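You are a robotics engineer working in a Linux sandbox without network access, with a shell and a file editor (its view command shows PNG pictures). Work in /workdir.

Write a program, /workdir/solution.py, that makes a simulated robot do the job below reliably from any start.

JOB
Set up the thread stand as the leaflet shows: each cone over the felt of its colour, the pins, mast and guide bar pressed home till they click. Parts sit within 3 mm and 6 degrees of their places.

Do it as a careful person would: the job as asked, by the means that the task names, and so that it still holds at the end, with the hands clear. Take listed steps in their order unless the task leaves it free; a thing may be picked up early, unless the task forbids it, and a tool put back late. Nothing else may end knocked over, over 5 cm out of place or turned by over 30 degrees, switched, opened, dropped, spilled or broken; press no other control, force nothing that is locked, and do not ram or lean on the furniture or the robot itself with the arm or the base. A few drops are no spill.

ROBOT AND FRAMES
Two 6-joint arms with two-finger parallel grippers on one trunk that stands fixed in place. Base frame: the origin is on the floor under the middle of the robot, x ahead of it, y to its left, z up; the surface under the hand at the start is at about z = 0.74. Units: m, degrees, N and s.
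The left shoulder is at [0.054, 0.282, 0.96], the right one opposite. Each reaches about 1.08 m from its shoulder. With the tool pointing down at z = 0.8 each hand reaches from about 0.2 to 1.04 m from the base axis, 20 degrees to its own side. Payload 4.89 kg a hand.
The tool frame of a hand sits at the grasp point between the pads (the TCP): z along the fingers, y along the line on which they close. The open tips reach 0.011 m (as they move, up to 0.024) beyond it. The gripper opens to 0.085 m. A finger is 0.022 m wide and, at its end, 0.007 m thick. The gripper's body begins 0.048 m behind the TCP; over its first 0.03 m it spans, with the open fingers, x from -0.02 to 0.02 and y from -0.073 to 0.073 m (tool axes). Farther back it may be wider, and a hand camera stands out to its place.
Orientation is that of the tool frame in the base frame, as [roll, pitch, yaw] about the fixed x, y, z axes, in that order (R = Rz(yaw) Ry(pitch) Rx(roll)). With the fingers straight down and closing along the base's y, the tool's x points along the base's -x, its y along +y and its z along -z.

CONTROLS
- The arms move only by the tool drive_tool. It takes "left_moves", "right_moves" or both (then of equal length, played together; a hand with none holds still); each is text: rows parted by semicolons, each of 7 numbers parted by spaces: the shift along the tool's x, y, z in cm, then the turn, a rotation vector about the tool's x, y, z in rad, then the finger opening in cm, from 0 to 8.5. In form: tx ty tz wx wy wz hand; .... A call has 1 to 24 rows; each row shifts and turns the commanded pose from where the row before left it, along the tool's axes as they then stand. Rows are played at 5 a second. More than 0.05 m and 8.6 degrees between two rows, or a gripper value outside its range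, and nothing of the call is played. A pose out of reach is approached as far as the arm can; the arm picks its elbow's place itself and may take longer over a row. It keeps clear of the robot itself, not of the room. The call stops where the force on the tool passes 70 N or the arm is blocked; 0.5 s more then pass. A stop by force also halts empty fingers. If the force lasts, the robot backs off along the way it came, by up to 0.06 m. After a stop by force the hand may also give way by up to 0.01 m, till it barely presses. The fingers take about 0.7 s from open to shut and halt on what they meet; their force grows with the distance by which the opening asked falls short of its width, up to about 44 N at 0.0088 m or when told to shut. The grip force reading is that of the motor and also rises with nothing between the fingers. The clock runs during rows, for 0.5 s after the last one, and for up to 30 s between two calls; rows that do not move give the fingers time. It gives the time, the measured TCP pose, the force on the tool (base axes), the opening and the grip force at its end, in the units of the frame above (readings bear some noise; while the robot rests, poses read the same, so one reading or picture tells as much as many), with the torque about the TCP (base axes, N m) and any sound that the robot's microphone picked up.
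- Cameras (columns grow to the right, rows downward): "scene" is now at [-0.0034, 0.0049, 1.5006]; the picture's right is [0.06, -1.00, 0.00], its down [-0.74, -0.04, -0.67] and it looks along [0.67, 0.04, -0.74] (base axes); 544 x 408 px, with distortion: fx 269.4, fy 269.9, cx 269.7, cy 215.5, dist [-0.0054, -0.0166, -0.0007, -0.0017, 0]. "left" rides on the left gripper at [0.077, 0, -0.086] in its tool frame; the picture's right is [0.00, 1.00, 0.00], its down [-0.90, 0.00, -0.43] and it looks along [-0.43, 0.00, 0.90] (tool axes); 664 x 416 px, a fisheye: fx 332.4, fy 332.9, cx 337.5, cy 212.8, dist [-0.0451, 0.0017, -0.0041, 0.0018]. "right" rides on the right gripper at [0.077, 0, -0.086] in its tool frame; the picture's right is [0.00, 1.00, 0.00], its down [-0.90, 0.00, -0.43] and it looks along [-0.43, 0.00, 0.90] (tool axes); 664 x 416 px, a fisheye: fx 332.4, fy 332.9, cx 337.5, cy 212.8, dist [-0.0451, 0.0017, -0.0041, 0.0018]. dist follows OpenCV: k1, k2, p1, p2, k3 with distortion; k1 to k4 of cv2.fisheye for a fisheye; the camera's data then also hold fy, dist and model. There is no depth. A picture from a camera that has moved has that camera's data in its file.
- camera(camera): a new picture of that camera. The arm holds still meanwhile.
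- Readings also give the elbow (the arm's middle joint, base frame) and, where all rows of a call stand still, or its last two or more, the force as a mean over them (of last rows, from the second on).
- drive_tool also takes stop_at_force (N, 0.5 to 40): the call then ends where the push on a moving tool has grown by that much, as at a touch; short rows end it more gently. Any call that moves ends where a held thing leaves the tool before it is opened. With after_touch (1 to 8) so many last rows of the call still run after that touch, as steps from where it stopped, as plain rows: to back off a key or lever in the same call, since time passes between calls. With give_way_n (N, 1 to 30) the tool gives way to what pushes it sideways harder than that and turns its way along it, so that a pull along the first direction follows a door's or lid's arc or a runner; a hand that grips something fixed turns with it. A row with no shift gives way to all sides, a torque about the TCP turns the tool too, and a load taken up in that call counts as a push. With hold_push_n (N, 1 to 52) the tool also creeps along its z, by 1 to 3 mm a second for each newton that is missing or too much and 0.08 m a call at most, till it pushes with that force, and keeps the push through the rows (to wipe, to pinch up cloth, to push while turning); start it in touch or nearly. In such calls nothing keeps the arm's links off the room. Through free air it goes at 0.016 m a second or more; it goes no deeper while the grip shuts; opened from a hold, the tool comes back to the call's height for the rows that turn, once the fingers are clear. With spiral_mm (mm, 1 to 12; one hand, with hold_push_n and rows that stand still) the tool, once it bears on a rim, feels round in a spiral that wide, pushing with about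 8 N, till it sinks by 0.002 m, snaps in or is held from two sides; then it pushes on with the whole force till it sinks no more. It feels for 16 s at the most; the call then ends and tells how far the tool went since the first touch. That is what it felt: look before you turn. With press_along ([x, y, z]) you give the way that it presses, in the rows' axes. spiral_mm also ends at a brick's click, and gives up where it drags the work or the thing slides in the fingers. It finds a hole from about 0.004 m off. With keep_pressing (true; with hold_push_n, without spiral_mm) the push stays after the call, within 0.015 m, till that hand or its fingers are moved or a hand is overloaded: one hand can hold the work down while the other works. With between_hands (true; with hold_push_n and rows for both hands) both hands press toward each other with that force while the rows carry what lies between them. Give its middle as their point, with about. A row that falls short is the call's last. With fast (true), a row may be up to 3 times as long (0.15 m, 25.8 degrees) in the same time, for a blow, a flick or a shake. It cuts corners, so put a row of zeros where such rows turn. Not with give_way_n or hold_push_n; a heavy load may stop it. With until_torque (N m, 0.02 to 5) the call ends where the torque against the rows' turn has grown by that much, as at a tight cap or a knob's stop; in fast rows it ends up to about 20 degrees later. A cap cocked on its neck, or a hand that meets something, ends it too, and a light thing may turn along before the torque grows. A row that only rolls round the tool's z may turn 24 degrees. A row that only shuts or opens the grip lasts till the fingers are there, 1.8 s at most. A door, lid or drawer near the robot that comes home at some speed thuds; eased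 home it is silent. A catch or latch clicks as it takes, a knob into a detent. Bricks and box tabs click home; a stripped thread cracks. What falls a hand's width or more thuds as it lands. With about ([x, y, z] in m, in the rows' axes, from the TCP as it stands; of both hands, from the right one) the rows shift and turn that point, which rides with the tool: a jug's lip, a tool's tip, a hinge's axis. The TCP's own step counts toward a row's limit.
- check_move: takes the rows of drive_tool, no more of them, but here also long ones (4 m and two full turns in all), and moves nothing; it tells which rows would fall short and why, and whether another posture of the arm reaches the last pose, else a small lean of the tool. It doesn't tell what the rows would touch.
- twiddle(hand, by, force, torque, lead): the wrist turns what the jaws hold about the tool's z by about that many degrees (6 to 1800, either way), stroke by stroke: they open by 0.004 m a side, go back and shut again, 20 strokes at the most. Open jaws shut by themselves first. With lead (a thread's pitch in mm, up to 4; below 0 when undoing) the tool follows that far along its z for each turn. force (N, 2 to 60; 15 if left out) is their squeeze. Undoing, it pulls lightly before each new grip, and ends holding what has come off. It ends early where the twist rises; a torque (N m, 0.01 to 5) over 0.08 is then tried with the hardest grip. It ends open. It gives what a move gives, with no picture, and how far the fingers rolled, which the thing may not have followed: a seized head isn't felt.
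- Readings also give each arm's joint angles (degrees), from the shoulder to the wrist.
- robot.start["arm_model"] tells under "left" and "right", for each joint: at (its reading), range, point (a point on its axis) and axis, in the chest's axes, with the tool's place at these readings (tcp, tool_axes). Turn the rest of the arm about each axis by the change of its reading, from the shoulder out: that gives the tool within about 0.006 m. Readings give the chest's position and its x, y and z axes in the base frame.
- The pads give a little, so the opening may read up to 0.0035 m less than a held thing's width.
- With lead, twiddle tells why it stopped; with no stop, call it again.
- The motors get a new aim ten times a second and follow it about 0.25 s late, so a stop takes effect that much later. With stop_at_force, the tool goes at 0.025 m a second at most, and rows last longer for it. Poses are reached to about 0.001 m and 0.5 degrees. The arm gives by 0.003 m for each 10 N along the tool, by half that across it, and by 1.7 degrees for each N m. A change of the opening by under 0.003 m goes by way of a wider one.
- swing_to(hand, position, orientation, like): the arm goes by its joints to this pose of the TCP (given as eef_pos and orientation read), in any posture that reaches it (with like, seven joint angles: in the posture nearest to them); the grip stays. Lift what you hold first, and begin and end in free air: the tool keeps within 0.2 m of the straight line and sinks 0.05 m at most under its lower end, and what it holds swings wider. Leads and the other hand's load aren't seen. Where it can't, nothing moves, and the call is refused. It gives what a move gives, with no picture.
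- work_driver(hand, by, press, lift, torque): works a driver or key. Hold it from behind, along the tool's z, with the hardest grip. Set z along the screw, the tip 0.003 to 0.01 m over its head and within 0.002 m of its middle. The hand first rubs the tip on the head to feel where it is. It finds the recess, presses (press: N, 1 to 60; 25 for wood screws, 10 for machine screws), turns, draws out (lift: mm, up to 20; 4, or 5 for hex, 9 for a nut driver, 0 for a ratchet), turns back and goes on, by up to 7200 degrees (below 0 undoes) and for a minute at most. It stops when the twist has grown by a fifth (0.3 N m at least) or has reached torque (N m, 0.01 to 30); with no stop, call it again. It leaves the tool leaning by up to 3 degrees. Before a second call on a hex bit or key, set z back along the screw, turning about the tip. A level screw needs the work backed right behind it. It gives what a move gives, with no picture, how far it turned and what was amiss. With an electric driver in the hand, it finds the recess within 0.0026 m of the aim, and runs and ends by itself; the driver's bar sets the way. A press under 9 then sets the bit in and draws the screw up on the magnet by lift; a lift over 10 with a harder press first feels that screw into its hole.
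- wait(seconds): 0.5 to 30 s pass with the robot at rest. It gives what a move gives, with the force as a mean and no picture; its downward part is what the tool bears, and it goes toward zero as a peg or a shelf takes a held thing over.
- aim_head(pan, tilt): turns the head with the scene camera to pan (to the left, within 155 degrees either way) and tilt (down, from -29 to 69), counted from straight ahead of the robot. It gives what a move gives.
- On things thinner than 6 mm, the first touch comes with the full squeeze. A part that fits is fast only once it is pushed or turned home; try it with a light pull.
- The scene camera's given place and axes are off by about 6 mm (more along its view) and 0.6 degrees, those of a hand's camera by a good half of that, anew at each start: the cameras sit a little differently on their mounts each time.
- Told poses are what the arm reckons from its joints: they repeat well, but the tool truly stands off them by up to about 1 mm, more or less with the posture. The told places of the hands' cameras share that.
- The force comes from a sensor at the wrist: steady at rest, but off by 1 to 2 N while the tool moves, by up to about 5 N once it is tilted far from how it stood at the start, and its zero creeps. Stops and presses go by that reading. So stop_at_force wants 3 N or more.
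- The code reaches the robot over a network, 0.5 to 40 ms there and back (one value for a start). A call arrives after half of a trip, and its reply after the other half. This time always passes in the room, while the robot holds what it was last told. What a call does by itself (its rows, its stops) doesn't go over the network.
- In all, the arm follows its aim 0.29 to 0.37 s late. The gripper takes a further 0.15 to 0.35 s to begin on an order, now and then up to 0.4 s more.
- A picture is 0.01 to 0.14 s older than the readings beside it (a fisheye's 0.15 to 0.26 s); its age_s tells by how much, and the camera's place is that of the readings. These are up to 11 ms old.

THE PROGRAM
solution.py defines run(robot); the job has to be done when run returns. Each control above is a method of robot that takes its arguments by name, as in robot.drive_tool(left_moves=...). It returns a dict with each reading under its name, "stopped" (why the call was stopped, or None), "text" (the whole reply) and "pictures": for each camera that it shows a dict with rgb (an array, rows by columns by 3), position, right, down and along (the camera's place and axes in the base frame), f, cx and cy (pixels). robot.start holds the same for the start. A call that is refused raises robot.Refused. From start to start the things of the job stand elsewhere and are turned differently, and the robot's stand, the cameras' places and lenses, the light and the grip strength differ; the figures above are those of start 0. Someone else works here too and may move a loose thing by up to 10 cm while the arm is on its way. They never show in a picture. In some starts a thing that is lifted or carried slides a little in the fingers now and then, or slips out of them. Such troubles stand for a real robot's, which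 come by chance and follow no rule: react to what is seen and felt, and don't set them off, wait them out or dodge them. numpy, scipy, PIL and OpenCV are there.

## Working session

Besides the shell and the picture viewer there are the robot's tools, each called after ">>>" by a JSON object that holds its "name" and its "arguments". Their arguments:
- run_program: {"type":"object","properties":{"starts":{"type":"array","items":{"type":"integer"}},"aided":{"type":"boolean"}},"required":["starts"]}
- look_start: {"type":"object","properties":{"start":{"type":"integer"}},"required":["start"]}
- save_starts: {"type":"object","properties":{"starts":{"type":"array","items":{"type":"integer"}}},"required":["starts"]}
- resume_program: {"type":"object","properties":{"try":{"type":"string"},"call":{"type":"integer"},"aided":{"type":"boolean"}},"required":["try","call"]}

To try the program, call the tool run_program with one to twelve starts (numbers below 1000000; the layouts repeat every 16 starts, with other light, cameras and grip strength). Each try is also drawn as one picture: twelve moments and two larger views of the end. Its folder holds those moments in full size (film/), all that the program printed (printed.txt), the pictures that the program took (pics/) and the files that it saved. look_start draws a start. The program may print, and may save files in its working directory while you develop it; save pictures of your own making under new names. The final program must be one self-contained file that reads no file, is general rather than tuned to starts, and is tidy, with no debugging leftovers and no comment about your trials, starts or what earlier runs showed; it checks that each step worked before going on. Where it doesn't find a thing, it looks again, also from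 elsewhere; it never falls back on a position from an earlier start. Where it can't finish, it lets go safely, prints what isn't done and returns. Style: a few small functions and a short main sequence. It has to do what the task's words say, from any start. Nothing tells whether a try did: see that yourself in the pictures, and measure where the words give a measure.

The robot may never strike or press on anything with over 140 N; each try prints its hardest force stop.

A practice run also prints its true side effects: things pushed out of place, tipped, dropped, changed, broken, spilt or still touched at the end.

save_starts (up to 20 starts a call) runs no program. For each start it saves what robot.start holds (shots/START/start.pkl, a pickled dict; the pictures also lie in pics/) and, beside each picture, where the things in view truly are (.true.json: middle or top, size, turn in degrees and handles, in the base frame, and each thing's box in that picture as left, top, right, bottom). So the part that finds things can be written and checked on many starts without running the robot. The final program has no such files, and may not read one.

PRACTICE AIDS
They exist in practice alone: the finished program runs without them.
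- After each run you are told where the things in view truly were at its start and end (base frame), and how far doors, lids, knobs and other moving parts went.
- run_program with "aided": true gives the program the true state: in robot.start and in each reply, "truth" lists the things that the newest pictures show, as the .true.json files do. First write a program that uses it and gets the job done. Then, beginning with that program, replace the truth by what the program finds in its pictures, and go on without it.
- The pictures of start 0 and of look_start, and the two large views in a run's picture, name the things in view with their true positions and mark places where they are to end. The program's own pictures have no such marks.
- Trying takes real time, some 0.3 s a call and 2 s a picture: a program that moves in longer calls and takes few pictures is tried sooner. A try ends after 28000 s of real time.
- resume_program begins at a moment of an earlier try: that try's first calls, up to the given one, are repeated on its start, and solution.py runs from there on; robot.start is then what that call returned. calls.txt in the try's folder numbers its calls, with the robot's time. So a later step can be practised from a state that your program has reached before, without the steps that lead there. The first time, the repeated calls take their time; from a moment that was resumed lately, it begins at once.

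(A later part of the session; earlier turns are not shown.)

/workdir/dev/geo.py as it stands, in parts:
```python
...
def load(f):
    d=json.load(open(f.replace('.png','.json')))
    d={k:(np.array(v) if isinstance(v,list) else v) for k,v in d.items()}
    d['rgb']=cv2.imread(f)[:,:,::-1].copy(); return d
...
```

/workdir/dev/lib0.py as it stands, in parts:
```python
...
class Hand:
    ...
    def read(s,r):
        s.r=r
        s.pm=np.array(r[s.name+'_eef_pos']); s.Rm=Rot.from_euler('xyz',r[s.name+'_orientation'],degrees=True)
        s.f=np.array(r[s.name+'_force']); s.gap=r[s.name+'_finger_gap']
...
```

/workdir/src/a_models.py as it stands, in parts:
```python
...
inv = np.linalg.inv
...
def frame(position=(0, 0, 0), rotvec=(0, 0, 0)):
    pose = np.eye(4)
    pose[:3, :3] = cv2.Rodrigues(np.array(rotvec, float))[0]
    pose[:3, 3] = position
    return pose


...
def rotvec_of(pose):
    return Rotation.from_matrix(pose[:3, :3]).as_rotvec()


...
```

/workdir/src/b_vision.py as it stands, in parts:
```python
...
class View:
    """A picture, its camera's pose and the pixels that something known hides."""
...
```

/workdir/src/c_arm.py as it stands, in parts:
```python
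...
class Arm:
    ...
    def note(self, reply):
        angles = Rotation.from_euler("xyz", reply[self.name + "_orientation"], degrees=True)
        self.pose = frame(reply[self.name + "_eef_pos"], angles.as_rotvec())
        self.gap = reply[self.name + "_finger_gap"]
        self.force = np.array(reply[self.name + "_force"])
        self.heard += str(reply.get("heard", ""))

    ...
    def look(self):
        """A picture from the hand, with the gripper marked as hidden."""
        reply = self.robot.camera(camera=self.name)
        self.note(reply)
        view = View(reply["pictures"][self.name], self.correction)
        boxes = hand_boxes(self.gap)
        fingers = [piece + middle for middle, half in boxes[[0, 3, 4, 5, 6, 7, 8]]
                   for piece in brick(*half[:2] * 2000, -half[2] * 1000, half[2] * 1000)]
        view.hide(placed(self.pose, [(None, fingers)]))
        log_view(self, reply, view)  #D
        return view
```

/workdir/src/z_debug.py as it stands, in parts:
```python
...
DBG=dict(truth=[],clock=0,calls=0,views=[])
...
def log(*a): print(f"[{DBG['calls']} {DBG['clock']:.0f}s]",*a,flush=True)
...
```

```bash
cd /workdir && cat src/e_work.py src/z_debug.py dev/build.py dev/load.py
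```

```text
# ---------------------------------------------------------------- picking and fitting

@dataclass
class Way:
    """How a kind of part is handled (metres)."""
    seat: float      # height of its underside over the table when it is home
    stroke: float    # from first meeting its socket or pin to home
    tips: float      # height of the fingertips on it
    width: float     # its width between the pads
    opening: float   # the fingers' opening round it
    turns: int       # in how many turns about its axis it looks the same
    clicks: bool


WAYS = {"pin": Way(0.0065, 0.012, 0.066, 0.008, 0.034, 24, True),
        "holder": Way(0.021, 0.0905, 0.021, 0.023, 0.05, 24, False),
        "cone": Way(0.024, 0.0875, 0.043, 0.042, 0.072, 24, False),
        "cap": Way(0.092, 0.0195, 0.0045, 0.017, 0.042, 24, False),
        "mast": Way(0.0065, 0.012, 0.105, 0.008, 0.034, 2, True),
        "bar": Way(0.156, 0.0115, 0.003, 0.018, 0.04, 2, True)}


def way_of(kind):
    return WAYS[kind.split()[-1]]


def grasp(kind, lean):
    """The tool's pose in the part's frame, leaning about the line on which the fingers close."""
    way, slant = way_of(kind), np.radians(lean)
    aside = np.clip(0.012 * np.sin(slant), -0.006, 0.006)
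    height = way.tips + 0.005 * np.cos(slant) + (0.011 - abs(aside)) * abs(np.sin(slant))
    return (frame((0, 0, height)) @ turn("y", -lean) @ FINGERS_DOWN
            @ frame((-aside, 0, 0.005 - fingertip(way.width))))


def strain(arm, tool, rise, opening, cloud):
    """How awkward it is for a hand to be at a pose and to rise from it; 100 and more: not at all."""
    poses = [tool, raised(tool, rise)]
    spare = min(arm.posture(pose)[0] for pose in poses)
    if spare < 0:
        return 1000.0
    gap = min(arm.clearance(pose, opening, cloud) for pose in poses)
    return (abs(arm.posture(tool)[1]) / 120 + 2 * ramp(spare, 0.015, 0)
            + 8 * ramp(gap, 0.025, 0) ** 2 + 100 * (gap < 0.003))


def best_placing(world, arm, kind, seat, grip, cloud):
    """The easiest turn of the part on its seat: (strain, the seat turned so)."""
    way, options = way_of(kind), []
    for spin in np.arange(way.turns) * 360 / way.turns:
        goal = seat @ turn("z", spin)
        tool = world.base.pose @ goal @ inv(grip)
        along_row = abs(tool[:3, 1] @ world.base.pose[:3, 1])
        options.append((strain(arm, tool, way.stroke + 0.02, way.opening, cloud) + along_row, goal))
    return min(options, key=lambda option: option[0])


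def stack_cloud(world, part, seat):
    """All obstacles but the part itself and what it is put onto."""
    under = [other for other in world.parts if other.carrier is world.base
             and np.linalg.norm((other.place - seat)[:2, 3]) < 0.01]
    return world.cloud(but=[part] + under)


def plan(world, part, seat):
    """Choose the hand and its pose on the part: (arm, tool in the part's frame, sideways tip)."""
    way, options = way_of(part.kind), []
    around, at_seat = world.cloud(but=[part]), stack_cloud(world, part, seat)
    spins = {"mast": (0, 180, 90, 270)}.get(part.kind, np.arange(way.turns) * 360 / way.turns)
    for slant in (0, 8, 16, 24, 30, 36):
        if options and min(option[0] for option in options) < slant / 5:
            break
        for arm in world.arms:
            placings = {}
            for spin in spins:
                for lean, tip in [(slant, 0)] if part.kind != "bar" else [(0, slant), (0, -slant)]:
                    hold = turn("z", spin) @ grasp(part.kind, lean)
                    cost = strain(arm, tipped(part.pose @ hold, tip), 0.06, way.opening, around)
                    if cost >= 100:
                        continue
                    key = spin % (360 / way.turns)
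                    if key not in placings:
                        placings[key] = best_placing(world, arm, part.kind, seat, inv(hold), at_seat)[0]
                    cost += placings[key] + slant / 5 + (key != 0)
                    options.append((cost, arm, hold, tip))
    if not options or min(option[0] for option in options) >= 100:
        raise Trouble(f"no hand can take the {part.kind} to its place")
    cost, *choice = min(options, key=lambda option: option[0])
    log(f"plan {part.kind}: {choice[0].name} cost {cost:.1f} lean {180 - tilt_of(choice[1]):.0f} tip {choice[2]} roll {choice[0].posture(part.pose @ choice[1])[1]:.0f}")  #D
    return choice


def tipped(tool, degrees):
    """The tool tipped sideways about its fingertips, the lower finger no deeper than before."""
    tips = frame((0, 0, 0.022))
    return raised(tool @ tips @ turn("x", degrees) @ inv(tips), 0.02 * abs(np.sin(np.radians(degrees))))


def measure_part(world, view, part):
    """Update the place of a part (or of the block that it stands in); False if it isn't there."""
    thing = part.carrier or part
    before = thing.pose
    score, pose = world.spot(view, thing, near=before)
    if score < 0.3:
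        log_thing("unseen", thing, score)  #D
        return False
    if thing.kind in YAW_STEPS and pose[:3, 0] @ before[:3, 0] < 0:
        pose = pose @ turn("z", 180)
    layers = world.carried(thing)
    freedom = FLAT if thing.kind in YAW_STEPS else ROUND
    pose, share = refine(view, layers, pose, freedom)
    if share > 0.35:
        thing.place = pose
    log_thing(f"measured ({score:.2f})", thing, share, pose)  #D
    return share > 0.35


def pick(world, part, seat):
    """Look at a part from close by, take it and lift it clear; gives the arm."""
    way = way_of(part.kind)
    rise = CORNERS[part.kind][:, 2].max() - way.tips + 0.025
    for _ in range(4):
        arm, hold, tip = plan(world, part, seat)
        planned = part.pose
        arm.opening = way.opening
        world.go(arm, raised(tipped(planned @ hold, tip), rise))
        if not measure_part(world, arm.look(), part):
            raise Trouble(f"the {part.kind} is not where it was")
        if apart(part.pose, planned) < 0.012:
            break
    else:
        raise Trouble(f"the {part.kind} does not stay put")
    tool = tipped(part.pose @ hold, tip)
    arm.settle(raised(tool, rise - 0.02), 0.0008)
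    if arm.drive([tool], 0.008, stop_at_force=6):
        arm.drive([raised(arm.pose, rise)])
        raise Trouble(f"the fingers met something beside the {part.kind}")
    arm.set_fingers(0)
    arm.grip = inv(hold if tip else inv(part.pose) @ arm.pose)
    log_grip("shut", arm, part)  #D
    if not way.width - 0.004 < arm.gap < way.width + 0.008:
        arm.set_fingers(way.opening)
        arm.drive([raised(arm.pose, rise)])
        raise Trouble(f"the fingers did not get the {part.kind}")
    arm.part, part.place, part.carrier = part, None, None
    arm.move([raised(arm.pose, 0.016)], 0.006)
    arm.move([raised(arm.pose, 0.02)], 0.02)
    return arm


def measure_grip(arm, view):
    """Update how the held part sits in the fingers."""
    pivot = arm.pose @ frame((0, 0, 0.012))
    pose, share = refine(view, LOOKS[arm.part.kind], arm.pose @ arm.grip,
                         (1, 0.5, 1, 0.1, 1, 0.3), (10, 6, 3, 3), pivot)
    log_grip(f"in hand {share:.2f}", arm, arm.part, pose)  #D
    if share > 0.35:
        arm.grip = inv(arm.pose) @ pose
    view.hide(placed(pose, LOOKS[arm.part.kind]))


def align(world, arm, seat):
    """Bring the held part just over its seat, by pictures of both; gives the seat's pose."""
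    way = way_of(arm.part.kind)
    for _ in range(4):
        part, arm.part = arm.part, None
        spun = best_placing(world, arm, part.kind, seat, arm.grip, stack_cloud(world, part, seat))[1]
        arm.part = part
        world.go(arm, raised(world.base.pose @ spun @ inv(arm.grip), way.stroke + 0.014))
        view = arm.look()
        measure_grip(arm, view)
        base = measure_base(world, view, anywhere=True)
        if base is None:
            raise Trouble("the base is not where it was")
        goal = base @ spun
        if np.linalg.norm((arm.pose @ arm.grip - goal)[:2, 3]) < 0.008:
            return goal
    raise Trouble("the base does not stay put")


def lower(arm, goal):
    """Lower the held part till it meets something; gives how far it then is above the goal."""
    left = (arm.pose @ arm.grip - goal)[2, 3]
    arm.drive([raised(arm.pose, -left - 0.008)], 0.005, stop_at_force=4)
    log_grip("lowered", arm, arm.part, goal=goal)  #D
    return (arm.pose @ arm.grip - goal)[2, 3]


def press(arm, force, **options):
    arm.drive([], still=8, hold_push_n=force, press_along=list(-arm.pose[2, :3]), **options)


POKES = [(0, 0)] + [(r * np.cos(a), r * np.sin(a)) for r, n in ((0.0014, 6), (0.0028, 12))
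                    for a in np.arange(n) * 2 * np.pi / n]


def insert(arm, goal):
    """Lower the part onto its seat, feeling for the hole if need be, and press it home."""
    kind = arm.part.kind
    way = way_of(kind)
    arm.heard = ""
    for poke in POKES:
        arm.settle(shifted(goal @ inv(arm.grip), (*poke, way.stroke + 0.004)), 0.0003)
        log_grip("aimed", arm, arm.part, goal=goal)  #D
        left = lower(arm, goal)
        if left > 0.008 and kind not in ("pin", "mast"):
            press(arm, 6, spiral_mm=4)
            left = lower(arm, goal)
        if left < 0.008:
            break
    else:
        raise Trouble(f"the {kind} does not go in")
    if way.clicks:
        for force in (25, 35):
            if "snap" not in arm.heard:
                press(arm, force)
                log_grip("pressed", arm, arm.part, goal=goal)  #D
        if "snap" not in arm.heard:
            raise Trouble(f"the {kind} did not click")


def release(world, arm, seat):
    part, way = arm.part, way_of(arm.part.kind)
    arm.set_fingers(way.opening)
    arm.part, part.place, part.carrier = None, seat, world.base
    top = max(CORNERS[part.kind][:, 2].max(), 0 if way.clicks else way.stroke)
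    arm.move([raised(arm.pose, top - way.tips + 0.025)], 0.02)
    view = arm.look()
    measure_base(world, view)
    pose, share = refine(view, LOOKS[part.kind], part.pose, (2, 2, 1, 0.05, 0.05, 2), (5, 3, 3))
    log_thing("seated", part, share, pose)  #D


def let_go(world, arm):
    if arm.part:
        arm.set_fingers(0.06)
        arm.part = None


def fit(world, kind, seat):
    for _ in range(3):
        try:
            choice = [p for p in world.parts if p.kind == kind and p.carrier is not world.base]
            part = max(choice, key=lambda p: p.known)
            if not part.known:
                for arm in world.arms:
                    world.park(arm)
                score, pose = world.spot(world.overview(), part)
                if score < 0.36:
                    raise Trouble(f"the {kind} is not to be seen")
                part.place = pose
            arm = pick(world, part, seat)
            insert(arm, align(world, arm, seat))
            release(world, arm, seat)
            return True
        except Trouble as trouble:
            print(f"{kind}: {trouble}")
            for arm in world.arms:
                if arm.part:  #D
                    arm.robot.wait(seconds=2); arm.look(); log_all(world.overview())  #D
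                let_go(world, arm)
            if not part.carrier:
                part.place = None
    return False


def steps():
    """The leaflet's steps: (kind of part, its seat on the base)."""
    row_of = [(kind.format(colour), at) for kind in ("pin", "holder", "{} cone", "cap")
              for colour, at in FELTS.items()]
    return [(kind, frame((x / 1000, y / 1000, way_of(kind).seat)))
            for kind, (x, y) in row_of + [("mast", SLOT), ("bar", SLOT)]]


def run(robot):
    robot = Logged(robot)  #D
    world = World(robot)
    prepare(world)
    for kind, seat in steps():
        if not fit(world, kind, seat):
            print("not done:", kind)
    for arm in world.arms:
        world.park(arm)
    log_all(world.overview()); robot.save()  #D


# ---- development logging (stripped from the final program)
import pickle, time
NAMES={'thread stand base':'base','black cone holder':'holder','blue spool cap':'cap','spool pin':'pin','flat mast':'mast','orange guide bar':'bar','wooden pin block':'block',**{c+' thread cone':c+' cone' for c in FELTS}}
DBG=dict(truth=[],clock=0,calls=0,views=[])
np.set_printoptions(precision=4,suppress=True,linewidth=200)
class Logged:
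    def __init__(s,r): s.r=r; s.start=r.start; s.Refused=r.Refused
    def __getattr__(s,n):
        def f(**k):
            rep=getattr(s.r,n)(**k); DBG['calls']+=1; DBG['clock']=rep.get('clock',DBG['clock'])
            if n=='camera': DBG['truth']=rep.get('truth') or []
            return rep
        return f
    def save(s): pickle.dump(DBG['views'],open('views.pkl','wb'))
def log(*a): print(f"[{DBG['calls']} {DBG['clock']:.0f}s]",*a,flush=True)
def nearest_truth(kind,pose):
    c=apply(pose,(0,0,CORNERS[kind][:,2].max()/2))
    T=[o for o in DBG['truth'] if NAMES.get(o['name'])==kind]
    if not T: return None,None
    o=min(T,key=lambda o:np.linalg.norm(c-o['centre'])); return o,(c-o['centre'])*1000
def log_thing(tag,thing,score,pose=None):
    pose=pose if pose is not None else (thing.pose if thing.known else None)
    if pose is None: return log(tag,thing.kind,f'{score:.2f} unknown')
    o,e=nearest_truth(thing.kind,pose)
    s=f" err {e.round(1)} yaw {(yaw_of(pose)-o['yaw']+90)%180-90:.1f} tilt {o['tilt']}" if o else ''
    log(tag,thing.kind,f'{score:.2f}',pose[:3,3].round(4),f'{yaw_of(pose):.1f}'+s)
def log_grip(tag,arm,part,pose=None,goal=None):
    now=arm.pose@arm.grip; s=f'gap {arm.gap} F {arm.force}'
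    if pose is not None:
        d=inv(arm.pose)@pose@inv(arm.grip); s+=f' shift {(arm.pose[:3,:3].T@(pose-now)[:3,3]*1000).round(1)} rot {np.degrees(rotvec_of(d)).round(1)}'
        o,e=nearest_truth(part.kind,pose)
        if o: s+=f" err(tool) {(arm.pose[:3,:3].T@e).round(1)} prior err {(arm.pose[:3,:3].T@nearest_truth(part.kind,now)[1]).round(1)} tilt {o['tilt']} vs {tilt_of(pose):.1f}"
    if goal is not None: s+=f' off {((now-goal)[:3,3]*1000).round(1)}'
    log(tag,part.kind,s,arm.heard)
def log_drive(arm,reply,options):
    if reply.get('heard') or (reply['stopped'] and not options) or 'spiral_mm' in options:
        log('  drive',arm.name,arm.pose[:3,3].round(3),'gap',arm.gap,'heard',reply.get('heard'),'|',(reply['stopped'] or '')[:150],reply.get(f'the {arm.name} tool went since the first touch',''))
def log_view(arm,reply,view):
    DBG['views'].append(dict(n=DBG['calls'],cam=arm.name if arm else 'scene',truth=DBG['truth'],lens={k:v for k,v in view.lens.items() if k!='rgb'},cam_pose=view.pose,
        pose=arm and arm.pose,gap=arm and arm.gap,kind=arm and arm.part and arm.part.kind,grip=arm and arm.grip))
    pickle.dump(DBG['views'],open('views.pkl','wb'))
def log_all(view):
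    log('truth',[(NAMES.get(o['name'],o['name']),o['centre'],o['tilt']) for o in DBG['truth']])
import glob,sys,re
final=len(sys.argv)>1 and sys.argv[1]=='final'
s=''.join(open(f).read() for f in sorted(glob.glob('/workdir/src/[a-y]_*.py' if final else '/workdir/src/[a-z]_*.py')))
if final: s=''.join(l for l in s.splitlines(True) if not l.rstrip().endswith('#D'))
open('/workdir/solution.py','w').write(s); compile(s,'solution.py','exec'); print(len(s.splitlines()),'lines')
import sys,glob,pickle,json,time
sys.path.insert(0,'/workdir/dev')
exec(''.join(open(f).read() for f in sorted(glob.glob('/workdir/src/[a-z]_*.py'))))
from geo import load
np.set_printoptions(precision=4,suppress=True,linewidth=160)
NAMES={'thread stand base':'base','black cone holder':'holder','blue spool cap':'cap','spool pin':'pin','flat mast':'mast','orange guide bar':'bar','wooden pin block':'block',**{c+' thread cone':c+' cone' for c in FELTS}}
def tpose(o): return frame([*o['centre'][:2],o['foot_top_z'][0]])@turn('z',o['yaw'])
def overlay(view,layers,im=None,k=3,edges=True):
    if im is None: im=cv2.resize(view.lens['rgb'][:,:,::-1],None,fx=k,fy=k,interpolation=cv2.INTER_CUBIC)
    n,P,px,nr=contour(view,layers)
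    for p in px: cv2.circle(im,tuple(np.int32((p+.5)*k*16-8)),14,(255,0,255),-1,cv2.LINE_AA,4)
    return im
```

```bash
cd /workdir && cat > /tmp/t.py <<'E'
exec(open('/workdir/dev/load.py').read())
import pickle
np.set_printoptions(precision=6)
for s in range(4):
    d=pickle.load(open(f'shots/{s}/start.pkl','rb'))
    for n in ('left','right'):
        p=d['pictures'][n]
        T=frame(d[n+'_eef_pos'],Rotation.from_euler('xyz',d[n+'_orientation'],degrees=True).as_rotvec())
        v=View(p); M=inv(T)@v.told
        print(s,n,d[n+'_eef_pos'],d[n+'_orientation'],p['position'],p['along'],M[:3,3],np.degrees(rotvec_of(M)))
print(d.keys()); print(p.keys())
E
python3 /tmp/t.py; ls runs; cat runs/003_start0/calls.txt | head -20
```

```text
0 left [0.6376, 0.2605, 1.0504] [180.0, 0.0, -180.0] [0.5606 0.2592 1.1367] [ 0.4307  0.0015 -0.9025] [ 0.077  -0.0013 -0.0863] [-20.073298 -19.93816   88.349679]
0 right [0.5457, -0.328, 1.0057] [-180.0, 0.0, 180.0] [ 0.4687 -0.329   1.0924] [ 0.4294  0.0012 -0.9032] [ 0.077  -0.001  -0.0867] [-20.004729 -19.879422  88.410646]
1 left [0.5266, 0.2968, 1.0502] [179.9, 0.1, 179.9] [0.4486 0.2958 1.1363] [ 0.4314 -0.0009 -0.9022] [ 0.077848 -0.000986 -0.086238] [-19.893961 -20.036447  88.430832]
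1 right [0.5231, -0.2013, 1.0252] [180.0, 0.0, -180.0] [ 0.4456 -0.2015  1.112 ] [ 0.4296 -0.0006 -0.903 ] [ 0.0775 -0.0002 -0.0868] [-19.934204 -19.975977  88.431153]
2 left [0.6701, 0.2655, 1.0098] [180.0, 0.0, -180.0] [0.5938 0.2669 1.0961] [ 0.4309  0.0005 -0.9024] [ 0.0763  0.0014 -0.0863] [-20.022505 -20.003832  88.294419]
2 right [0.701, -0.3825, 1.0236] [180.0, 0.0, -179.9] [ 0.6245 -0.3822  1.1106] [ 0.4306  0.0005 -0.9026] [ 0.076499  0.000434 -0.087   ] [-19.964137 -20.026539  88.259589]
3 left [0.6731, 0.2066, 1.0412] [180.0, 0.0, 180.0] [0.5959 0.2077 1.1274] [ 0.4297 -0.0001 -0.903 ] [ 0.0772  0.0011 -0.0862] [-19.946562 -19.965235  88.362834]
3 right [0.631, -0.3168, 1.0642] [-180.0, 0.0, 180.0] [ 0.5543 -0.3161  1.1508] [ 0.4298 -0.0001 -0.9029] [ 0.0767  0.0007 -0.0866] [-19.961592 -19.965013  88.391803]
dict_keys(['stopped', 'text', 'clock', 'left_eef_pos', 'left_orientation', 'left_force', 'left_ft_torque', 'left_finger_gap', 'left_grip_force', 'left_joint angles', 'left_elbow', 'right_eef_pos', 'right_orientation', 'right_force', 'right_ft_torque', 'right_finger_gap', 'right_grip_force', 'right_joint angles', 'right_elbow', 'chest position', 'chest axes', 'head pan, tilt', 'pictures', 'arm_model'])
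dict_keys(['position', 'right', 'down', 'along', 'f', 'cx', 'cy', 'fy', 'dist', 'model', 'age_s', 'rgb'])
002_start0
003_start0
004_start0
004_start1
004_start2
1 1.7 s drive_tool
2 2.5 s drive_tool
3 4.4 s drive_tool
4 5.5 s drive_tool
5 5.5 s camera
6 6.8 s drive_tool
7 8.4 s drive_tool
8 9.9 s drive_tool
9 11.1 s drive_tool
10 11.2 s camera
11 13.5 s drive_tool
12 15.6 s drive_tool
13 15.7 s camera
14 17.0 s drive_tool
15 34.2 s drive_tool
16 34.3 s camera
17 35.5 s drive_tool
18 37.2 s drive_tool
19 38.5 s drive_tool
20 38.5 s camera
```

```bash
cd /workdir && python3 - <<'E'
import re
p='src/c_arm.py'; s=open(p).read()
s=s.replace('''        reply = self.robot.camera(camera=self.name)
        self.note(reply)
''','''        self.note(self.robot.wait(seconds=0.5))
        reply = self.robot.camera(camera=self.name)
''')
open(p,'w').write(s)
p='src/z_debug.py'; s=open(p).read()
s=s.replace('''def log(*a): print(f"[{DBG['calls']} {DBG['clock']:.0f}s]",*a,flush=True)''','''def log(*a):
    if DBG.get('offline'): return print(*a)
    with open('log.txt','a') as f: print(f"[{DBG['calls']} {DBG['clock']:.0f}s]",*a,file=f)''')
open(p,'w').write(s)
p='src/e_work.py'; s=open(p).read()
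s=s.replace('''            print(f"{kind}: {trouble}")
''','''            print(f"{kind}: {trouble}")
            log("TROUBLE", kind, trouble)  #D
''')
open(p,'w').write(s)
p='dev/load.py'; s=open(p).read()
s=s.replace("from geo import load","DBG['offline']=True\nfrom geo import load")
open(p,'w').write(s)
E
python3 dev/build.py; nproc
```

```text
1089 lines
2
```

>>> {"name": "run_program", "arguments": {"starts": [0,1,2], "aided": true}}

```text
start 0: the program ran to its end; ended at 531 s after 326 calls; force stops 0; side effects: none; picture: runs/005_start0/film.png
truly, at the start (base frame, m): thread stand base middle [0.695, 0.058, 0.749], turned -89.0 degrees; black cone holder middle [0.826, 0.428, 0.757], turned -139.0 degrees; yellow thread cone middle [0.86, -0.289, 0.774], turned -164.0 degrees; blue spool cap middle [0.69, -0.341, 0.747], turned 16.0 degrees; black cone holder middle [0.565, 0.278, 0.757], turned -143.0 degrees; green thread cone middle [0.454, -0.112, 0.774], turned 33.0 degrees; blue spool cap middle [0.794, -0.134, 0.747], turned 12.0 degrees; black cone holder middle [0.599, 0.426, 0.757], turned -102.0 degrees; red thread cone middle [0.538, 0.09, 0.774], turned 180.0 degrees; blue spool cap middle [0.789, -0.317, 0.747], turned -66.0 degrees; spool pin middle [0.666, 0.308, 0.804], turned -104.0 degrees; spool pin middle [0.719, 0.294, 0.804], turned -104.0 degrees; spool pin middle [0.772, 0.281, 0.804], turned -104.0 degrees; flat mast middle [0.835, 0.264, 0.832], turned -104.0 degrees; orange guide bar middle [0.833, 0.015, 0.748], turned -119.0 degrees; wooden pin block middle [0.753, 0.286, 0.752], turned -104.0 degrees
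truly, at the end (base frame, m): thread stand base middle [0.695, 0.058, 0.749], turned -89.0 degrees; black cone holder middle [0.68, 0.058, 0.779], turned 178.0 degrees; yellow thread cone middle [0.68, 0.145, 0.798], turned -128.0 degrees; blue spool cap middle [0.68, 0.058, 0.84], turned 23.0 degrees; black cone holder middle [0.679, 0.146, 0.778], turned -162.0 degrees; green thread cone middle [0.68, 0.058, 0.799], turned 47.0 degrees; blue spool cap middle [0.682, -0.03, 0.836], turned -3.0 degrees; black cone holder middle [0.682, -0.03, 0.775], turned -143.0 degrees; red thread cone middle [0.682, -0.029, 0.795], turned 166.0 degrees; blue spool cap middle [0.679, 0.146, 0.839], turned -65.0 degrees; spool pin middle [0.679, 0.146, 0.798], turned -105.0 degrees; spool pin middle [0.68, 0.058, 0.8], turned -104.0 degrees; spool pin middle [0.772, 0.28, 0.804], turned -104.0 degrees; flat mast middle [0.835, 0.264, 0.832], turned -104.0 degrees; orange guide bar middle [0.735, 0.059, 0.766], turned -89.0 degrees
pin: the pin is not where it was
pin: the pin is not where it was
pin: the pin is not where it was
not done: pin
holder: stopped in row 9 (left hand): the held thing left the tool; the commanded pose is now the measured one
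mast: the mast is not where it was
mast: the mast is not where it was
mast: the mast is not where it was
not done: mast
bar: the bar did not click
bar: the bar is not to be seen
bar: the bar is not to be seen
not done: bar

start 1: the program ran to its end; ended at 607 s after 425 calls; force stops 0; side effects: none; picture: runs/005_start1/film.png
truly, at the start (base frame, m): thread stand base middle [0.648, 0.089, 0.749], turned 24.0 degrees; black cone holder middle [0.551, 0.247, 0.757], turned 124.0 degrees; yellow thread cone middle [0.946, -0.047, 0.774], turned 36.0 degrees; blue spool cap middle [1.044, -0.192, 0.747], turned -74.0 degrees; black cone holder middle [0.672, 0.457, 0.757], turned -12.0 degrees; green thread cone middle [0.688, -0.274, 0.774], turned 101.0 degrees; blue spool cap middle [0.866, 0.015, 0.747], turned 45.0 degrees; black cone holder middle [0.844, 0.432, 0.757], turned -120.0 degrees; red thread cone middle [0.643, -0.129, 0.774], turned 33.0 degrees; blue spool cap middle [0.865, -0.179, 0.747], turned 152.0 degrees; spool pin middle [0.735, 0.314, 0.804], turned -82.0 degrees; spool pin middle [0.79, 0.321, 0.804], turned -82.0 degrees; spool pin middle [0.844, 0.329, 0.804], turned -82.0 degrees; flat mast middle [0.909, 0.338, 0.832], turned -82.0 degrees; orange guide bar middle [0.929, 0.116, 0.748], turned -147.0 degrees; wooden pin block middle [0.825, 0.326, 0.752], turned -82.0 degrees
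truly, at the end (base frame, m): thread stand base middle [0.648, 0.089, 0.749], turned 24.0 degrees; black cone holder middle [0.655, 0.075, 0.779], turned 108.0 degrees; yellow thread cone middle [0.574, 0.04, 0.798], turned 107.0 degrees; blue spool cap middle [0.734, 0.112, 0.839], turned 27.0 degrees; black cone holder middle [0.573, 0.04, 0.778], turned -44.0 degrees; green thread cone middle [0.656, 0.074, 0.799], turned -179.0 degrees; blue spool cap middle [0.573, 0.041, 0.839], turned 7.0 degrees; red thread cone middle [0.733, 0.113, 0.798], turned 43.0 degrees; blue spool cap middle [0.656, 0.074, 0.84], turned -78.0 degrees; spool pin middle [0.573, 0.041, 0.798], turned -154.0 degrees; spool pin middle [0.655, 0.075, 0.8], turned -155.0 degrees; flat mast middle [0.588, 0.217, 0.746], turned -155.0 degrees; orange guide bar middle [0.635, 0.121, 0.766], turned -158.0 degrees
mast: the fingers did not get the mast
mast: the mast does not go in
mast: the mast is not to be seen
not done: mast
bar: the bar did not click
bar: no hand can take the bar to its place
bar: no hand can take the bar to its place
not done: bar

start 2: the program ran to its end; ended at 713 s after 467 calls; force stops 0; side effects: none; picture: runs/005_start2/film.png
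truly, at the start (base frame, m): thread stand base middle [0.59, 0.031, 0.749], turned -3.0 degrees; black cone holder middle [0.737, 0.312, 0.757], turned 69.0 degrees; yellow thread cone middle [0.884, -0.138, 0.774], turned -88.0 degrees; blue spool cap middle [0.798, -0.097, 0.747], turned 36.0 degrees; black cone holder middle [0.52, 0.321, 0.757], turned 82.0 degrees; green thread cone middle [0.602, -0.136, 0.774], turned -177.0 degrees; blue spool cap middle [0.779, -0.317, 0.747], turned 100.0 degrees; black cone holder middle [0.841, 0.43, 0.757], turned 151.0 degrees; red thread cone middle [0.801, 0.066, 0.774], turned -128.0 degrees; blue spool cap middle [0.663, -0.142, 0.747], turned -176.0 degrees; spool pin middle [0.56, 0.168, 0.804], turned -86.0 degrees; spool pin middle [0.615, 0.172, 0.804], turned -86.0 degrees; spool pin middle [0.67, 0.175, 0.804], turned -86.0 degrees; flat mast middle [0.734, 0.179, 0.832], turned -86.0 degrees; orange guide bar middle [0.948, 0.169, 0.748], turned -105.0 degrees; wooden pin block middle [0.65, 0.174, 0.752], turned -86.0 degrees
truly, at the end (base frame, m): thread stand base middle [0.582, 0.032, 0.749], turned -3.0 degrees; yellow thread cone middle [0.494, 0.022, 0.798], turned -20.0 degrees; blue spool cap middle [0.493, 0.023, 0.839], turned 110.0 degrees; black cone holder middle [0.493, 0.022, 0.778], turned -10.0 degrees; green thread cone middle [0.581, 0.017, 0.795], turned -157.0 degrees; blue spool cap middle [0.582, 0.018, 0.836], turned -173.0 degrees; black cone holder middle [0.669, 0.012, 0.775], turned 45.0 degrees; red thread cone middle [0.669, 0.011, 0.795], turned -100.0 degrees; blue spool cap middle [0.669, 0.013, 0.836], turned -104.0 degrees; spool pin middle [0.526, -0.1, 0.748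], turned 128.0 degrees; spool pin middle [0.493, 0.023, 0.799], turned -30.0 degrees; spool pin middle [0.671, 0.173, 0.804], turned -85.0 degrees; flat mast middle [0.593, 0.166, 0.767], turned -161.0 degrees; orange guide bar middle [0.879, 0.213, 0.749], turned -106.0 degrees
pin: the pin does not go in
pin: the fingers did not get the pin
pin: the fingers did not get the pin
pin: the fingers did not get the pin
not done: pin
pin: the fingers did not get the pin
pin: the fingers did not get the pin
pin: the fingers did not get the pin
not done: pin
holder: stopped in row 12 (left hand): the held thing left the tool; the commanded pose is now the measured one
mast: the mast did not click
mast: the left hand did not get to its place
mast: the mast is not to be seen
not done: mast
bar: stopped in row 1 (left hand): the held thing left the tool; the commanded pose is now the measured one
bar: the bar is not where it was
bar: the bar is not where it was
not done: bar
```

```bash
cd /workdir && wc runs/005_start*/log.txt && cut -c1-230 runs/005_start0/log.txt | head -150
```

```text
  243  4134 21249 runs/005_start0/log.txt
  281  4684 24196 runs/005_start1/log.txt
  317  5292 27320 runs/005_start2/log.txt
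  841 14110 72765 total
[4 6s] survey base 0.73 [0.7137 0.066  0.74  ] -90.0 err [18.7  8.   0.2] yaw -1.0 tilt 0
[4 6s] block ends [0.01 0.12]
[4 6s] survey block 0.89 [0.7716 0.2991 0.74  ] -102.0
[4 6s] survey bar 0.66 [0.8611 0.0269 0.74  ] 60.0 err [28.1 11.9  0. ] yaw -1.0 tilt 0
[4 6s] survey yellow cone 0.56 [ 0.8914 -0.2846  0.74  ] 0.0 err [31.4  4.4  0. ] yaw -16.0 tilt 0
[4 6s] survey green cone 0.50 [ 0.4722 -0.1102  0.74  ] 0.0 err [18.2  1.8  0. ] yaw -33.0 tilt 0
[4 6s] survey red cone 0.58 [0.5585 0.0964 0.74  ] 0.0 err [20.5  6.4  0. ] yaw 0.0 tilt 0
[4 6s] survey cap 0.80 [ 0.8147 -0.314   0.74  ] 0.0 err [25.7  3.   0. ] yaw 66.0 tilt 0
[4 6s] survey cap 0.79 [ 0.7129 -0.338   0.74  ] 0.0 err [22.9  3.   0. ] yaw -16.0 tilt 0
[4 6s] survey cap 0.78 [ 0.8188 -0.1279  0.74  ] 0.0 err [24.8  6.1 -0. ] yaw -12.0 tilt 0
[4 6s] survey holder 0.60 [0.6125 0.4381 0.74  ] 0.0 err [13.5 12.1  0. ] yaw -78.0 tilt 0
[4 6s] survey holder 0.60 [0.5792 0.2882 0.74  ] 0.0 err [14.2 10.2  0. ] yaw -37.0 tilt 0
[4 6s] survey holder 0.51 [0.8459 0.4451 0.74  ] 0.0 err [19.9 17.1  0. ] yaw -41.0 tilt 0
[4 6s] travel right [0.714 0.066 0.97 ] cost 0.68 top 1.049
[7 16s] base base 0.99 [0.6927 0.0549 0.7382] -89.4 err [-2.3 -3.1 -1.6] yaw -0.4 tilt 0
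[7 16s] travel right [0.693 0.055 0.87 ] cost 0.12 top 0.968
[10 25s] base base 0.97 [0.6926 0.0595 0.7388] -89.4 err [-2.4  1.5 -0.9] yaw -0.4 tilt 0
[10 25s] travel right [0.693 0.06  0.87 ] cost 0.01 top 0.870
[13 30s] base base 0.97 [0.6927 0.0545 0.7389] -89.4 err [-2.3 -3.5 -0.9] yaw -0.4 tilt 0
[13 30s] travel right [0.693 0.054 0.87 ] cost 0.01 top 0.870
[16 35s] base base 0.97 [0.6978 0.0539 0.7388] -89.4 err [ 2.8 -4.1 -1. ] yaw -0.4 tilt 0
[16 35s] calibration right [0.75 4.06 0.37] [ 0.02  0.11 -0.44] [0.22 0.41 0.75]
[16 35s] calibrated base 1.00 [0.6957 0.0572 0.74  ] -88.9 err [ 0.7 -0.9  0.3] yaw 0.1 tilt 0
[16 35s] travel right [ 0.36 -0.42  1.05] cost 0.76 top 1.050
[17 40s] travel left [0.696 0.057 0.97 ] cost 0.57 top 1.050
[20 45s] base base 0.99 [0.6939 0.0607 0.7414] -89.4 err [-1.1  2.7  1.7] yaw -0.4 tilt 0
[20 45s] travel left [0.694 0.061 0.87 ] cost 0.10 top 0.969
[23 50s] base base 0.98 [0.7001 0.06   0.7428] -89.4 err [5.1 2.  3.1] yaw -0.4 tilt 0
[23 50s] travel left [0.7  0.06 0.87] cost 0.01 top 0.870
[26 55s] base base 0.98 [0.6944 0.0609 0.7433] -89.4 err [-0.6  2.9  3.5] yaw -0.4 tilt 0
[26 55s] travel left [0.694 0.061 0.87 ] cost 0.01 top 0.870
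[29 60s] base base 0.99 [0.6923 0.0551 0.7428] -89.3 err [-2.7 -2.9  3. ] yaw -0.3 tilt 0
[29 60s] calibration left [-3.62  0.62  4.52] [-0.34  0.17 -0.05] [0.31 0.55 0.82]
[29 60s] calibrated base 1.00 [0.6967 0.0568 0.74  ] -89.3 err [ 1.7 -1.2  0.2] yaw -0.3 tilt 0
[29 60s] travel left [0.36 0.42 1.05] cost 0.67 top 1.050
[31 65s] head 0.7 [-0.38  0.71 -0.3 ]
[31 65s] survey base 0.71 [0.6963 0.0566 0.74  ] -90.0 err [ 1.3 -1.4  0.3] yaw -1.0 tilt 0
[31 65s] block ends [0.01 0.11]
[31 65s] survey block 0.85 [0.7521 0.2859 0.74  ] -102.0
[31 65s] survey bar 0.67 [0.8391 0.0161 0.74  ] 60.0 err [6.1 1.1 0. ] yaw -1.0 tilt 0
[31 65s] survey yellow cone 0.57 [ 0.8695 -0.2904  0.74  ] 0.0 err [ 9.5 -1.4  0. ] yaw -16.0 tilt 0
[31 65s] survey green cone 0.50 [ 0.4593 -0.1135  0.74  ] 0.0 err [ 5.3 -1.5 -0. ] yaw -33.0 tilt 0
[31 65s] survey red cone 0.55 [0.5442 0.091  0.74  ] 0.0 err [6.2 1.  0. ] yaw 0.0 tilt 0
[31 65s] survey cap 0.78 [ 0.7958 -0.32    0.74  ] 0.0 err [ 6.8 -3.  -0. ] yaw 66.0 tilt 0
[31 65s] survey cap 0.77 [ 0.6959 -0.3437  0.74  ] 0.0 err [ 5.9 -2.7  0. ] yaw -16.0 tilt 0
[31 65s] survey cap 0.77 [ 0.799  -0.1354  0.74  ] 0.0 err [ 5.  -1.4  0. ] yaw -12.0 tilt 0
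[31 65s] survey holder 0.59 [0.5646 0.2768 0.74  ] 0.0 err [-0.4 -1.2  0. ] yaw -37.0 tilt 0
[31 65s] survey holder 0.59 [0.5968 0.424  0.74  ] 0.0 err [-2.2 -2.   0. ] yaw -78.0 tilt 0
[31 65s] survey holder 0.51 [0.8238 0.428  0.74  ] 0.0 err [-2.2  0.   0. ] yaw -41.0 tilt 0
[31 65s] plan pin: left cost 0.1 lean 0 tip 0 roll -1
[31 65s] travel left [0.664 0.305 0.906] cost 0.47 top 1.049
[34 75s] measured (0.44) block 0.49 [0.7688 0.2811 0.74  ] -104.6 err [15.8 -4.9  0. ] yaw -0.6 tilt 0
[34 75s] plan pin: left cost 0.1 lean 0 tip 0 roll 1
[34 75s] travel left [0.682 0.304 0.906] cost 0.02 top 0.907
[37 78s] measured (0.44) block 0.68 [0.7548 0.2844 0.7402] -104.5 err [ 1.8 -1.6  0.2] yaw -0.5 tilt 0
[37 78s] plan pin: left cost 0.1 lean 0 tip 0 roll 2
[37 78s] travel left [0.668 0.307 0.906] cost 0.02 top 0.906
[40 82s] measured (0.44) block 0.52 [0.7576 0.2838 0.7401] -104.5 err [ 4.6 -2.2  0.1] yaw -0.5 tilt 0
[43 88s] shut pin gap 0.0077 F [-0.3  0.4 -0.2] 
[45 90s] travel left [0.682 0.145 0.862] cost 0.40 top 0.878
[48 94s] in hand 0.97 pin gap 0.0077 F [-0.3 -0.6  0.7] shift [ 3.4 -0.8  0.4] rot [ 0.   1.5 -0. ] err(tool) [-2.8 -1.1 -1.1] prior err [-4.8 -0.3 -1.5] tilt 1 vs 1.1 
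[48 94s] base base 0.99 [0.6966 0.0567 0.7399] -89.3 err [ 1.6 -1.3  0.2] yaw -0.3 tilt 0
[49 95s] aimed pin gap 0.0077 F [-0.5  0.   0. ] off [ 0.1  0.4 15.7] 
[50 96s] lowered pin gap 0.0077 F [ 0.4 -0.5 -2.9] off [-0.2  0.5  6.8] 
[51 98s]   drive left [0.684 0.145 0.837] gap 0.0077 heard snap |  
[51 98s] pressed pin gap 0.0077 F [-2.   1.8 24.9] off [2.3 0.2 0.2] snap
[55 103s] base base 0.99 [0.6968 0.0568 0.7398] -89.3 err [ 1.8 -1.2  0.1] yaw -0.3 tilt 0
[55 103s] seated pin 0.85 [0.6806 0.1447 0.7466] -89.3 err [ 0.6 -1.3  1.1] yaw 15.7 tilt 0
[55 103s] plan pin: left cost 0.2 lean 0 tip 0 roll 0
[55 103s] travel left [0.724 0.293 0.906] cost 0.17 top 0.906
[58 106s] measured (0.65) block 0.75 [0.7535 0.2839 0.7405] -104.2 err [ 0.5 -1.1  0.5] yaw -0.2 tilt 0
[62 114s] shut pin gap 0.0077 F [-0.7  0.5  1.1] snap
[64 116s] travel left [0.682 0.056 0.862] cost 0.66 top 0.929
[67 121s] in hand 0.98 pin gap 0.0077 F [-0.4 -0.4 -0.3] shift [-1.4 -0.8 -0.4] rot [ 0.  -0.6  0. ] err(tool) [-0.9 -1.4 -0.9] prior err [-0.1 -0.6 -0.5] tilt 0 vs 0.9 snap
[67 121s] base base 1.00 [0.6969 0.0567 0.7401] -89.2 err [ 1.9 -1.3  0.4] yaw -0.2 tilt 0
[71 125s] aimed pin gap 0.0077 F [-0.6  0.3 -0.4] off [-0.6  0.2 15. ] 
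[72 126s] lowered pin gap 0.0077 F [ 0.4 -0.6 -3.6] off [0.4 0.2 6.6] 
[73 129s]   drive left [0.683 0.057 0.836] gap 0.0077 heard snap |  
[73 129s] pressed pin gap 0.0077 F [-4.1  2.9 24.4] off [1.6 0.  0.1] snap
[77 133s] base base 0.99 [0.6969 0.0568 0.7398] -89.2 err [ 1.9 -1.2  0.1] yaw -0.2 tilt 0
[77 133s] seated pin 1.00 [0.6827 0.0565 0.7466] -89.2 err [ 1.8 -0.6  0.1] yaw 14.8 tilt 1
[77 133s] plan pin: left cost 0.4 lean 0 tip 0 roll 14
[77 133s] travel left [0.773 0.279 0.907] cost 0.26 top 0.907
[80 136s] measured (0.48) block 0.37 [0.7956 0.2728 0.74  ] -104.0 err [ 42.6 -12.2   0. ] yaw -0.0 tilt 0
[80 136s] plan pin: left cost 0.4 lean 0 tip 0 roll 13
[80 136s] travel left [0.815 0.268 0.906] cost 0.04 top 0.906
[83 141s] measured (0.54) block 0.32 [0.7902 0.2744 0.74  ] -104.1 err [ 37.2 -10.6   0. ] yaw -0.1 tilt 0
[83 141s] TROUBLE pin the pin is not where it was
[83 141s] plan pin: left cost 0.4 lean 0 tip 0 roll 13
[83 141s] travel left [0.815 0.268 0.906] cost 0.00 top 0.906
[86 145s] measured (0.55) block 0.32 [0.792  0.2739 0.74  ] -104.0 err [ 39.  -11.1   0. ] yaw -0.0 tilt 0
[86 145s] TROUBLE pin the pin is not where it was
[86 145s] plan pin: left cost 0.4 lean 0 tip 0 roll 13
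[86 145s] travel left [0.815 0.268 0.906] cost 0.00 top 0.906
[89 149s] measured (0.54) block 0.33 [0.7913 0.2741 0.74  ] -104.1 err [ 38.3 -10.9   0. ] yaw -0.1 tilt 0
[89 149s] TROUBLE pin the pin is not where it was
[89 149s] plan holder: right cost 0.7 lean 0 tip 0 roll 0
[89 149s] travel left [0.36 0.42 1.05] cost 0.62 top 1.050
[90 155s] travel right [0.565 0.277 0.823] cost 0.95 top 1.049
[94 163s] measured (0.65) holder 0.91 [0.5655 0.2768 0.74  ] 0.0 err [ 0.5 -1.2 -0. ] yaw -37.0 tilt 0
[98 168s] shut holder gap 0.0231 F [-0.2 -0.2  0.2] 
[100 171s] travel right [0.681 0.144 0.91 ] cost 0.56 top 0.935
[103 175s] in hand 0.94 holder gap 0.0231 F [-0.1  0.6  0.2] shift [-0.2 -1.2  0.1] rot [ 0.  -0.1  0. ] err(tool) [-0.2 -1.1 -0.2] prior err [-0.   0.1 -0.3] tilt 1 vs 0.7 
[103 175s] base base 1.00 [0.6961 0.0571 0.7398] -88.9 err [ 1.2 -0.9  0. ] yaw 0.1 tilt 0
[104 176s] aimed holder gap 0.0231 F [ 0.   0.1 -0.2] off [-0.5  0.5 95.1] 
[105 181s] lowered holder gap 0.0228 F [0.4 0.5 1.2] off [ 0.5 -0.   0.8] 
[109 185s] base base 1.00 [0.6961 0.0572 0.7398] -88.9 err [ 1.1 -0.8  0. ] yaw 0.1 tilt 0
[109 185s] seated holder 0.91 [0.6794 0.1446 0.761 ] -89.0 err [ 0.4 -0.4 -0. ] yaw 74.0 tilt 1
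[109 185s] plan holder: left cost 0.8 lean 0 tip 0 roll -0
[109 185s] travel right [ 0.36 -0.42  1.05] cost 0.80 top 1.050
[110 190s] travel left [0.597 0.424 0.823] cost 0.46 top 1.050
[113 196s] measured (0.60) holder 0.89 [0.6004 0.4251 0.7399] -0.0 err [ 1.4 -0.9 -0.1] yaw -78.0 tilt 0
[116 200s] shut holder gap 0.0219 F [-1.  -0.1  0.4] snap
[118 203s] travel left [0.681 0.057 0.911] cost 0.76 top 0.936
[119 205s]   drive left [0.62  0.333 0.935] gap 0.0 heard None | stopped in row 9 (left hand): the held thing left the tool; the commanded pose is now the measured one 
[119 205s] TROUBLE holder stopped in row 9 (left hand): the held thing left the tool; the commanded pose is now the measured one
[123 209s] truth [('base', [0.695, 0.058, 0.749], 0), ('holder', [0.826, 0.428, 0.757], 0), ('yellow cone', [0.86, -0.289, 0.774], 0), ('cap', [0.69, -0.341, 0.747], 0), ('holder', [0.679, 0.145, 0.778], 1), ('green cone', [0.454,
[124 211s] plan holder: left cost 0.8 lean 0 tip 0 roll -4
[124 211s] travel left [0.824 0.428 0.823] cost 0.34 top 0.935
[127 215s] measured (0.69) holder 0.94 [0.8268 0.4276 0.74  ] -0.0 err [ 0.8 -0.4 -0. ] yaw -41.0 tilt 0
[130 219s] shut holder gap 0.0219 F [-0.2  0.1  1.5] snap
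[132 222s] travel left [0.681 0.057 0.91 ] cost 0.78 top 0.935
[135 227s] in hand 0.94 holder gap 0.0219 F [-0.2 -0.1  0.7] shift [-1.  -0.7  0. ] rot [ 0.  -0.3 -0. ] err(tool) [-2.1 -1.   0. ] prior err [-1.2 -0.2 -0. ] tilt 0 vs 0.2 snap
[135 227s] base base 1.00 [0.6968 0.0567 0.7401] -89.2 err [ 1.8 -1.3  0.3] yaw -0.2 tilt 0
[139 231s] aimed holder gap 0.0219 F [-0.7 -0.1  0. ] off [ 0.5 -0.2 94.4] 
[140 236s] lowered holder gap 0.0219 F [-0.2 -0.2  1.1] off [ 0.2 -0.  -0.3] 
[144 240s] base base 0.98 [0.6969 0.0568 0.7399] -89.2 err [ 1.9 -1.2  0.2] yaw -0.2 tilt 0
[144 240s] seated holder 0.81 [0.6818 0.0568 0.7611] -89.1 err [ 0.8 -1.2  0.1] yaw -83.1 tilt 0
[144 240s] travel left [0.36 0.42 1.05] cost 0.63 top 1.050
[146 244s] plan holder: left cost 0.7 lean 0 tip 0 roll -0
[146 244s] travel left [0.596 0.422 0.823] cost 0.46 top 1.049
[149 249s] measured (0.59) holder 0.89 [0.5999 0.423  0.74  ] 0.0 err [ 0.9  0.  -0. ] yaw -80.0 tilt 0
[152 254s] shut holder gap 0.0224 F [ 0.2 -0.3 -0.2] 
[154 256s] travel left [ 0.683 -0.032  0.91 ] cost 0.59 top 0.910
[157 262s] in hand 0.92 holder gap 0.0224 F [-0.8 -0.5 -0.4] shift [-1.1 -1.3  0.2] rot [ 0.  -0.4 -0. ] err(tool) [-1.2 -0.7  0. ] prior err [-0.1  0.6 -0.2] tilt 0 vs 0.5 
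[157 262s] base base 0.98 [0.6969 0.0569 0.7397] -89.2 err [ 2.  -1.2 -0.1] yaw -0.2 tilt 0
[161 265s] aimed holder gap 0.0224 F [-0.3 -0.8 -0.6] off [ 0.6 -0.4 94.1] 
[162 270s] lowered holder gap 0.0224 F [-0.5 -0.6  1.6] off [ 0.3 -0.7 -3. ] 
[166 274s] base base 0.99 [0.6969 0.057  0.74  ] -89.2 err [ 1.9 -1.   0.2] yaw -0.2 tilt 0
[166 274s] seated holder 1.00 [ 0.6829 -0.0315  0.7593] -89.2 err [ 1.  -1.5  1.3] yaw 53.8 tilt 0
[166 274s] plan yellow cone: right cost 0.6 lean 0 tip 0 roll -0
[166 274s] travel left [0.36 0.42 1.05] cost 0.71 top 1.050
[167 280s] travel right [ 0.87  -0.29   0.855] cost 0.72 top 1.052
[170 286s] measured (0.83) yellow cone 0.80 [ 0.8593 -0.2894  0.7395] -0.0 err [-0.7 -0.4 -0.5] yaw -16.0 tilt 0
[173 291s] shut yellow cone gap 0.0417 F [-0.4 -0.3 -0.1] 
[175 294s] travel right [0.68  0.145 0.931] cost 0.85 top 0.956
[178 299s] in hand 0.77 yellow cone gap 0.0405 F [-0.6  0.  -0.3] shift [-0.3  0.   0.9] rot [-0.   1.3 -0. ] err(tool) [-0.5 -1.   0.7] prior err [ 0.6 -1.1 -0.2] tilt 0 vs 1.6 
[178 299s] base base 0.98 [0.6962 0.0573 0.7399] -88.9 err [ 1.3 -0.7  0.1] yaw 0.1 tilt 0
[182 303s] aimed yellow cone gap 0.0405 F [-0.2  0.3 -0.8] off [-0.3 -0.8 92.1] 
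[183 308s] lowered yellow cone gap 0.0405 F [0.1 0.5 1. ] off [-0.1 -0.7 -0.8] 
```

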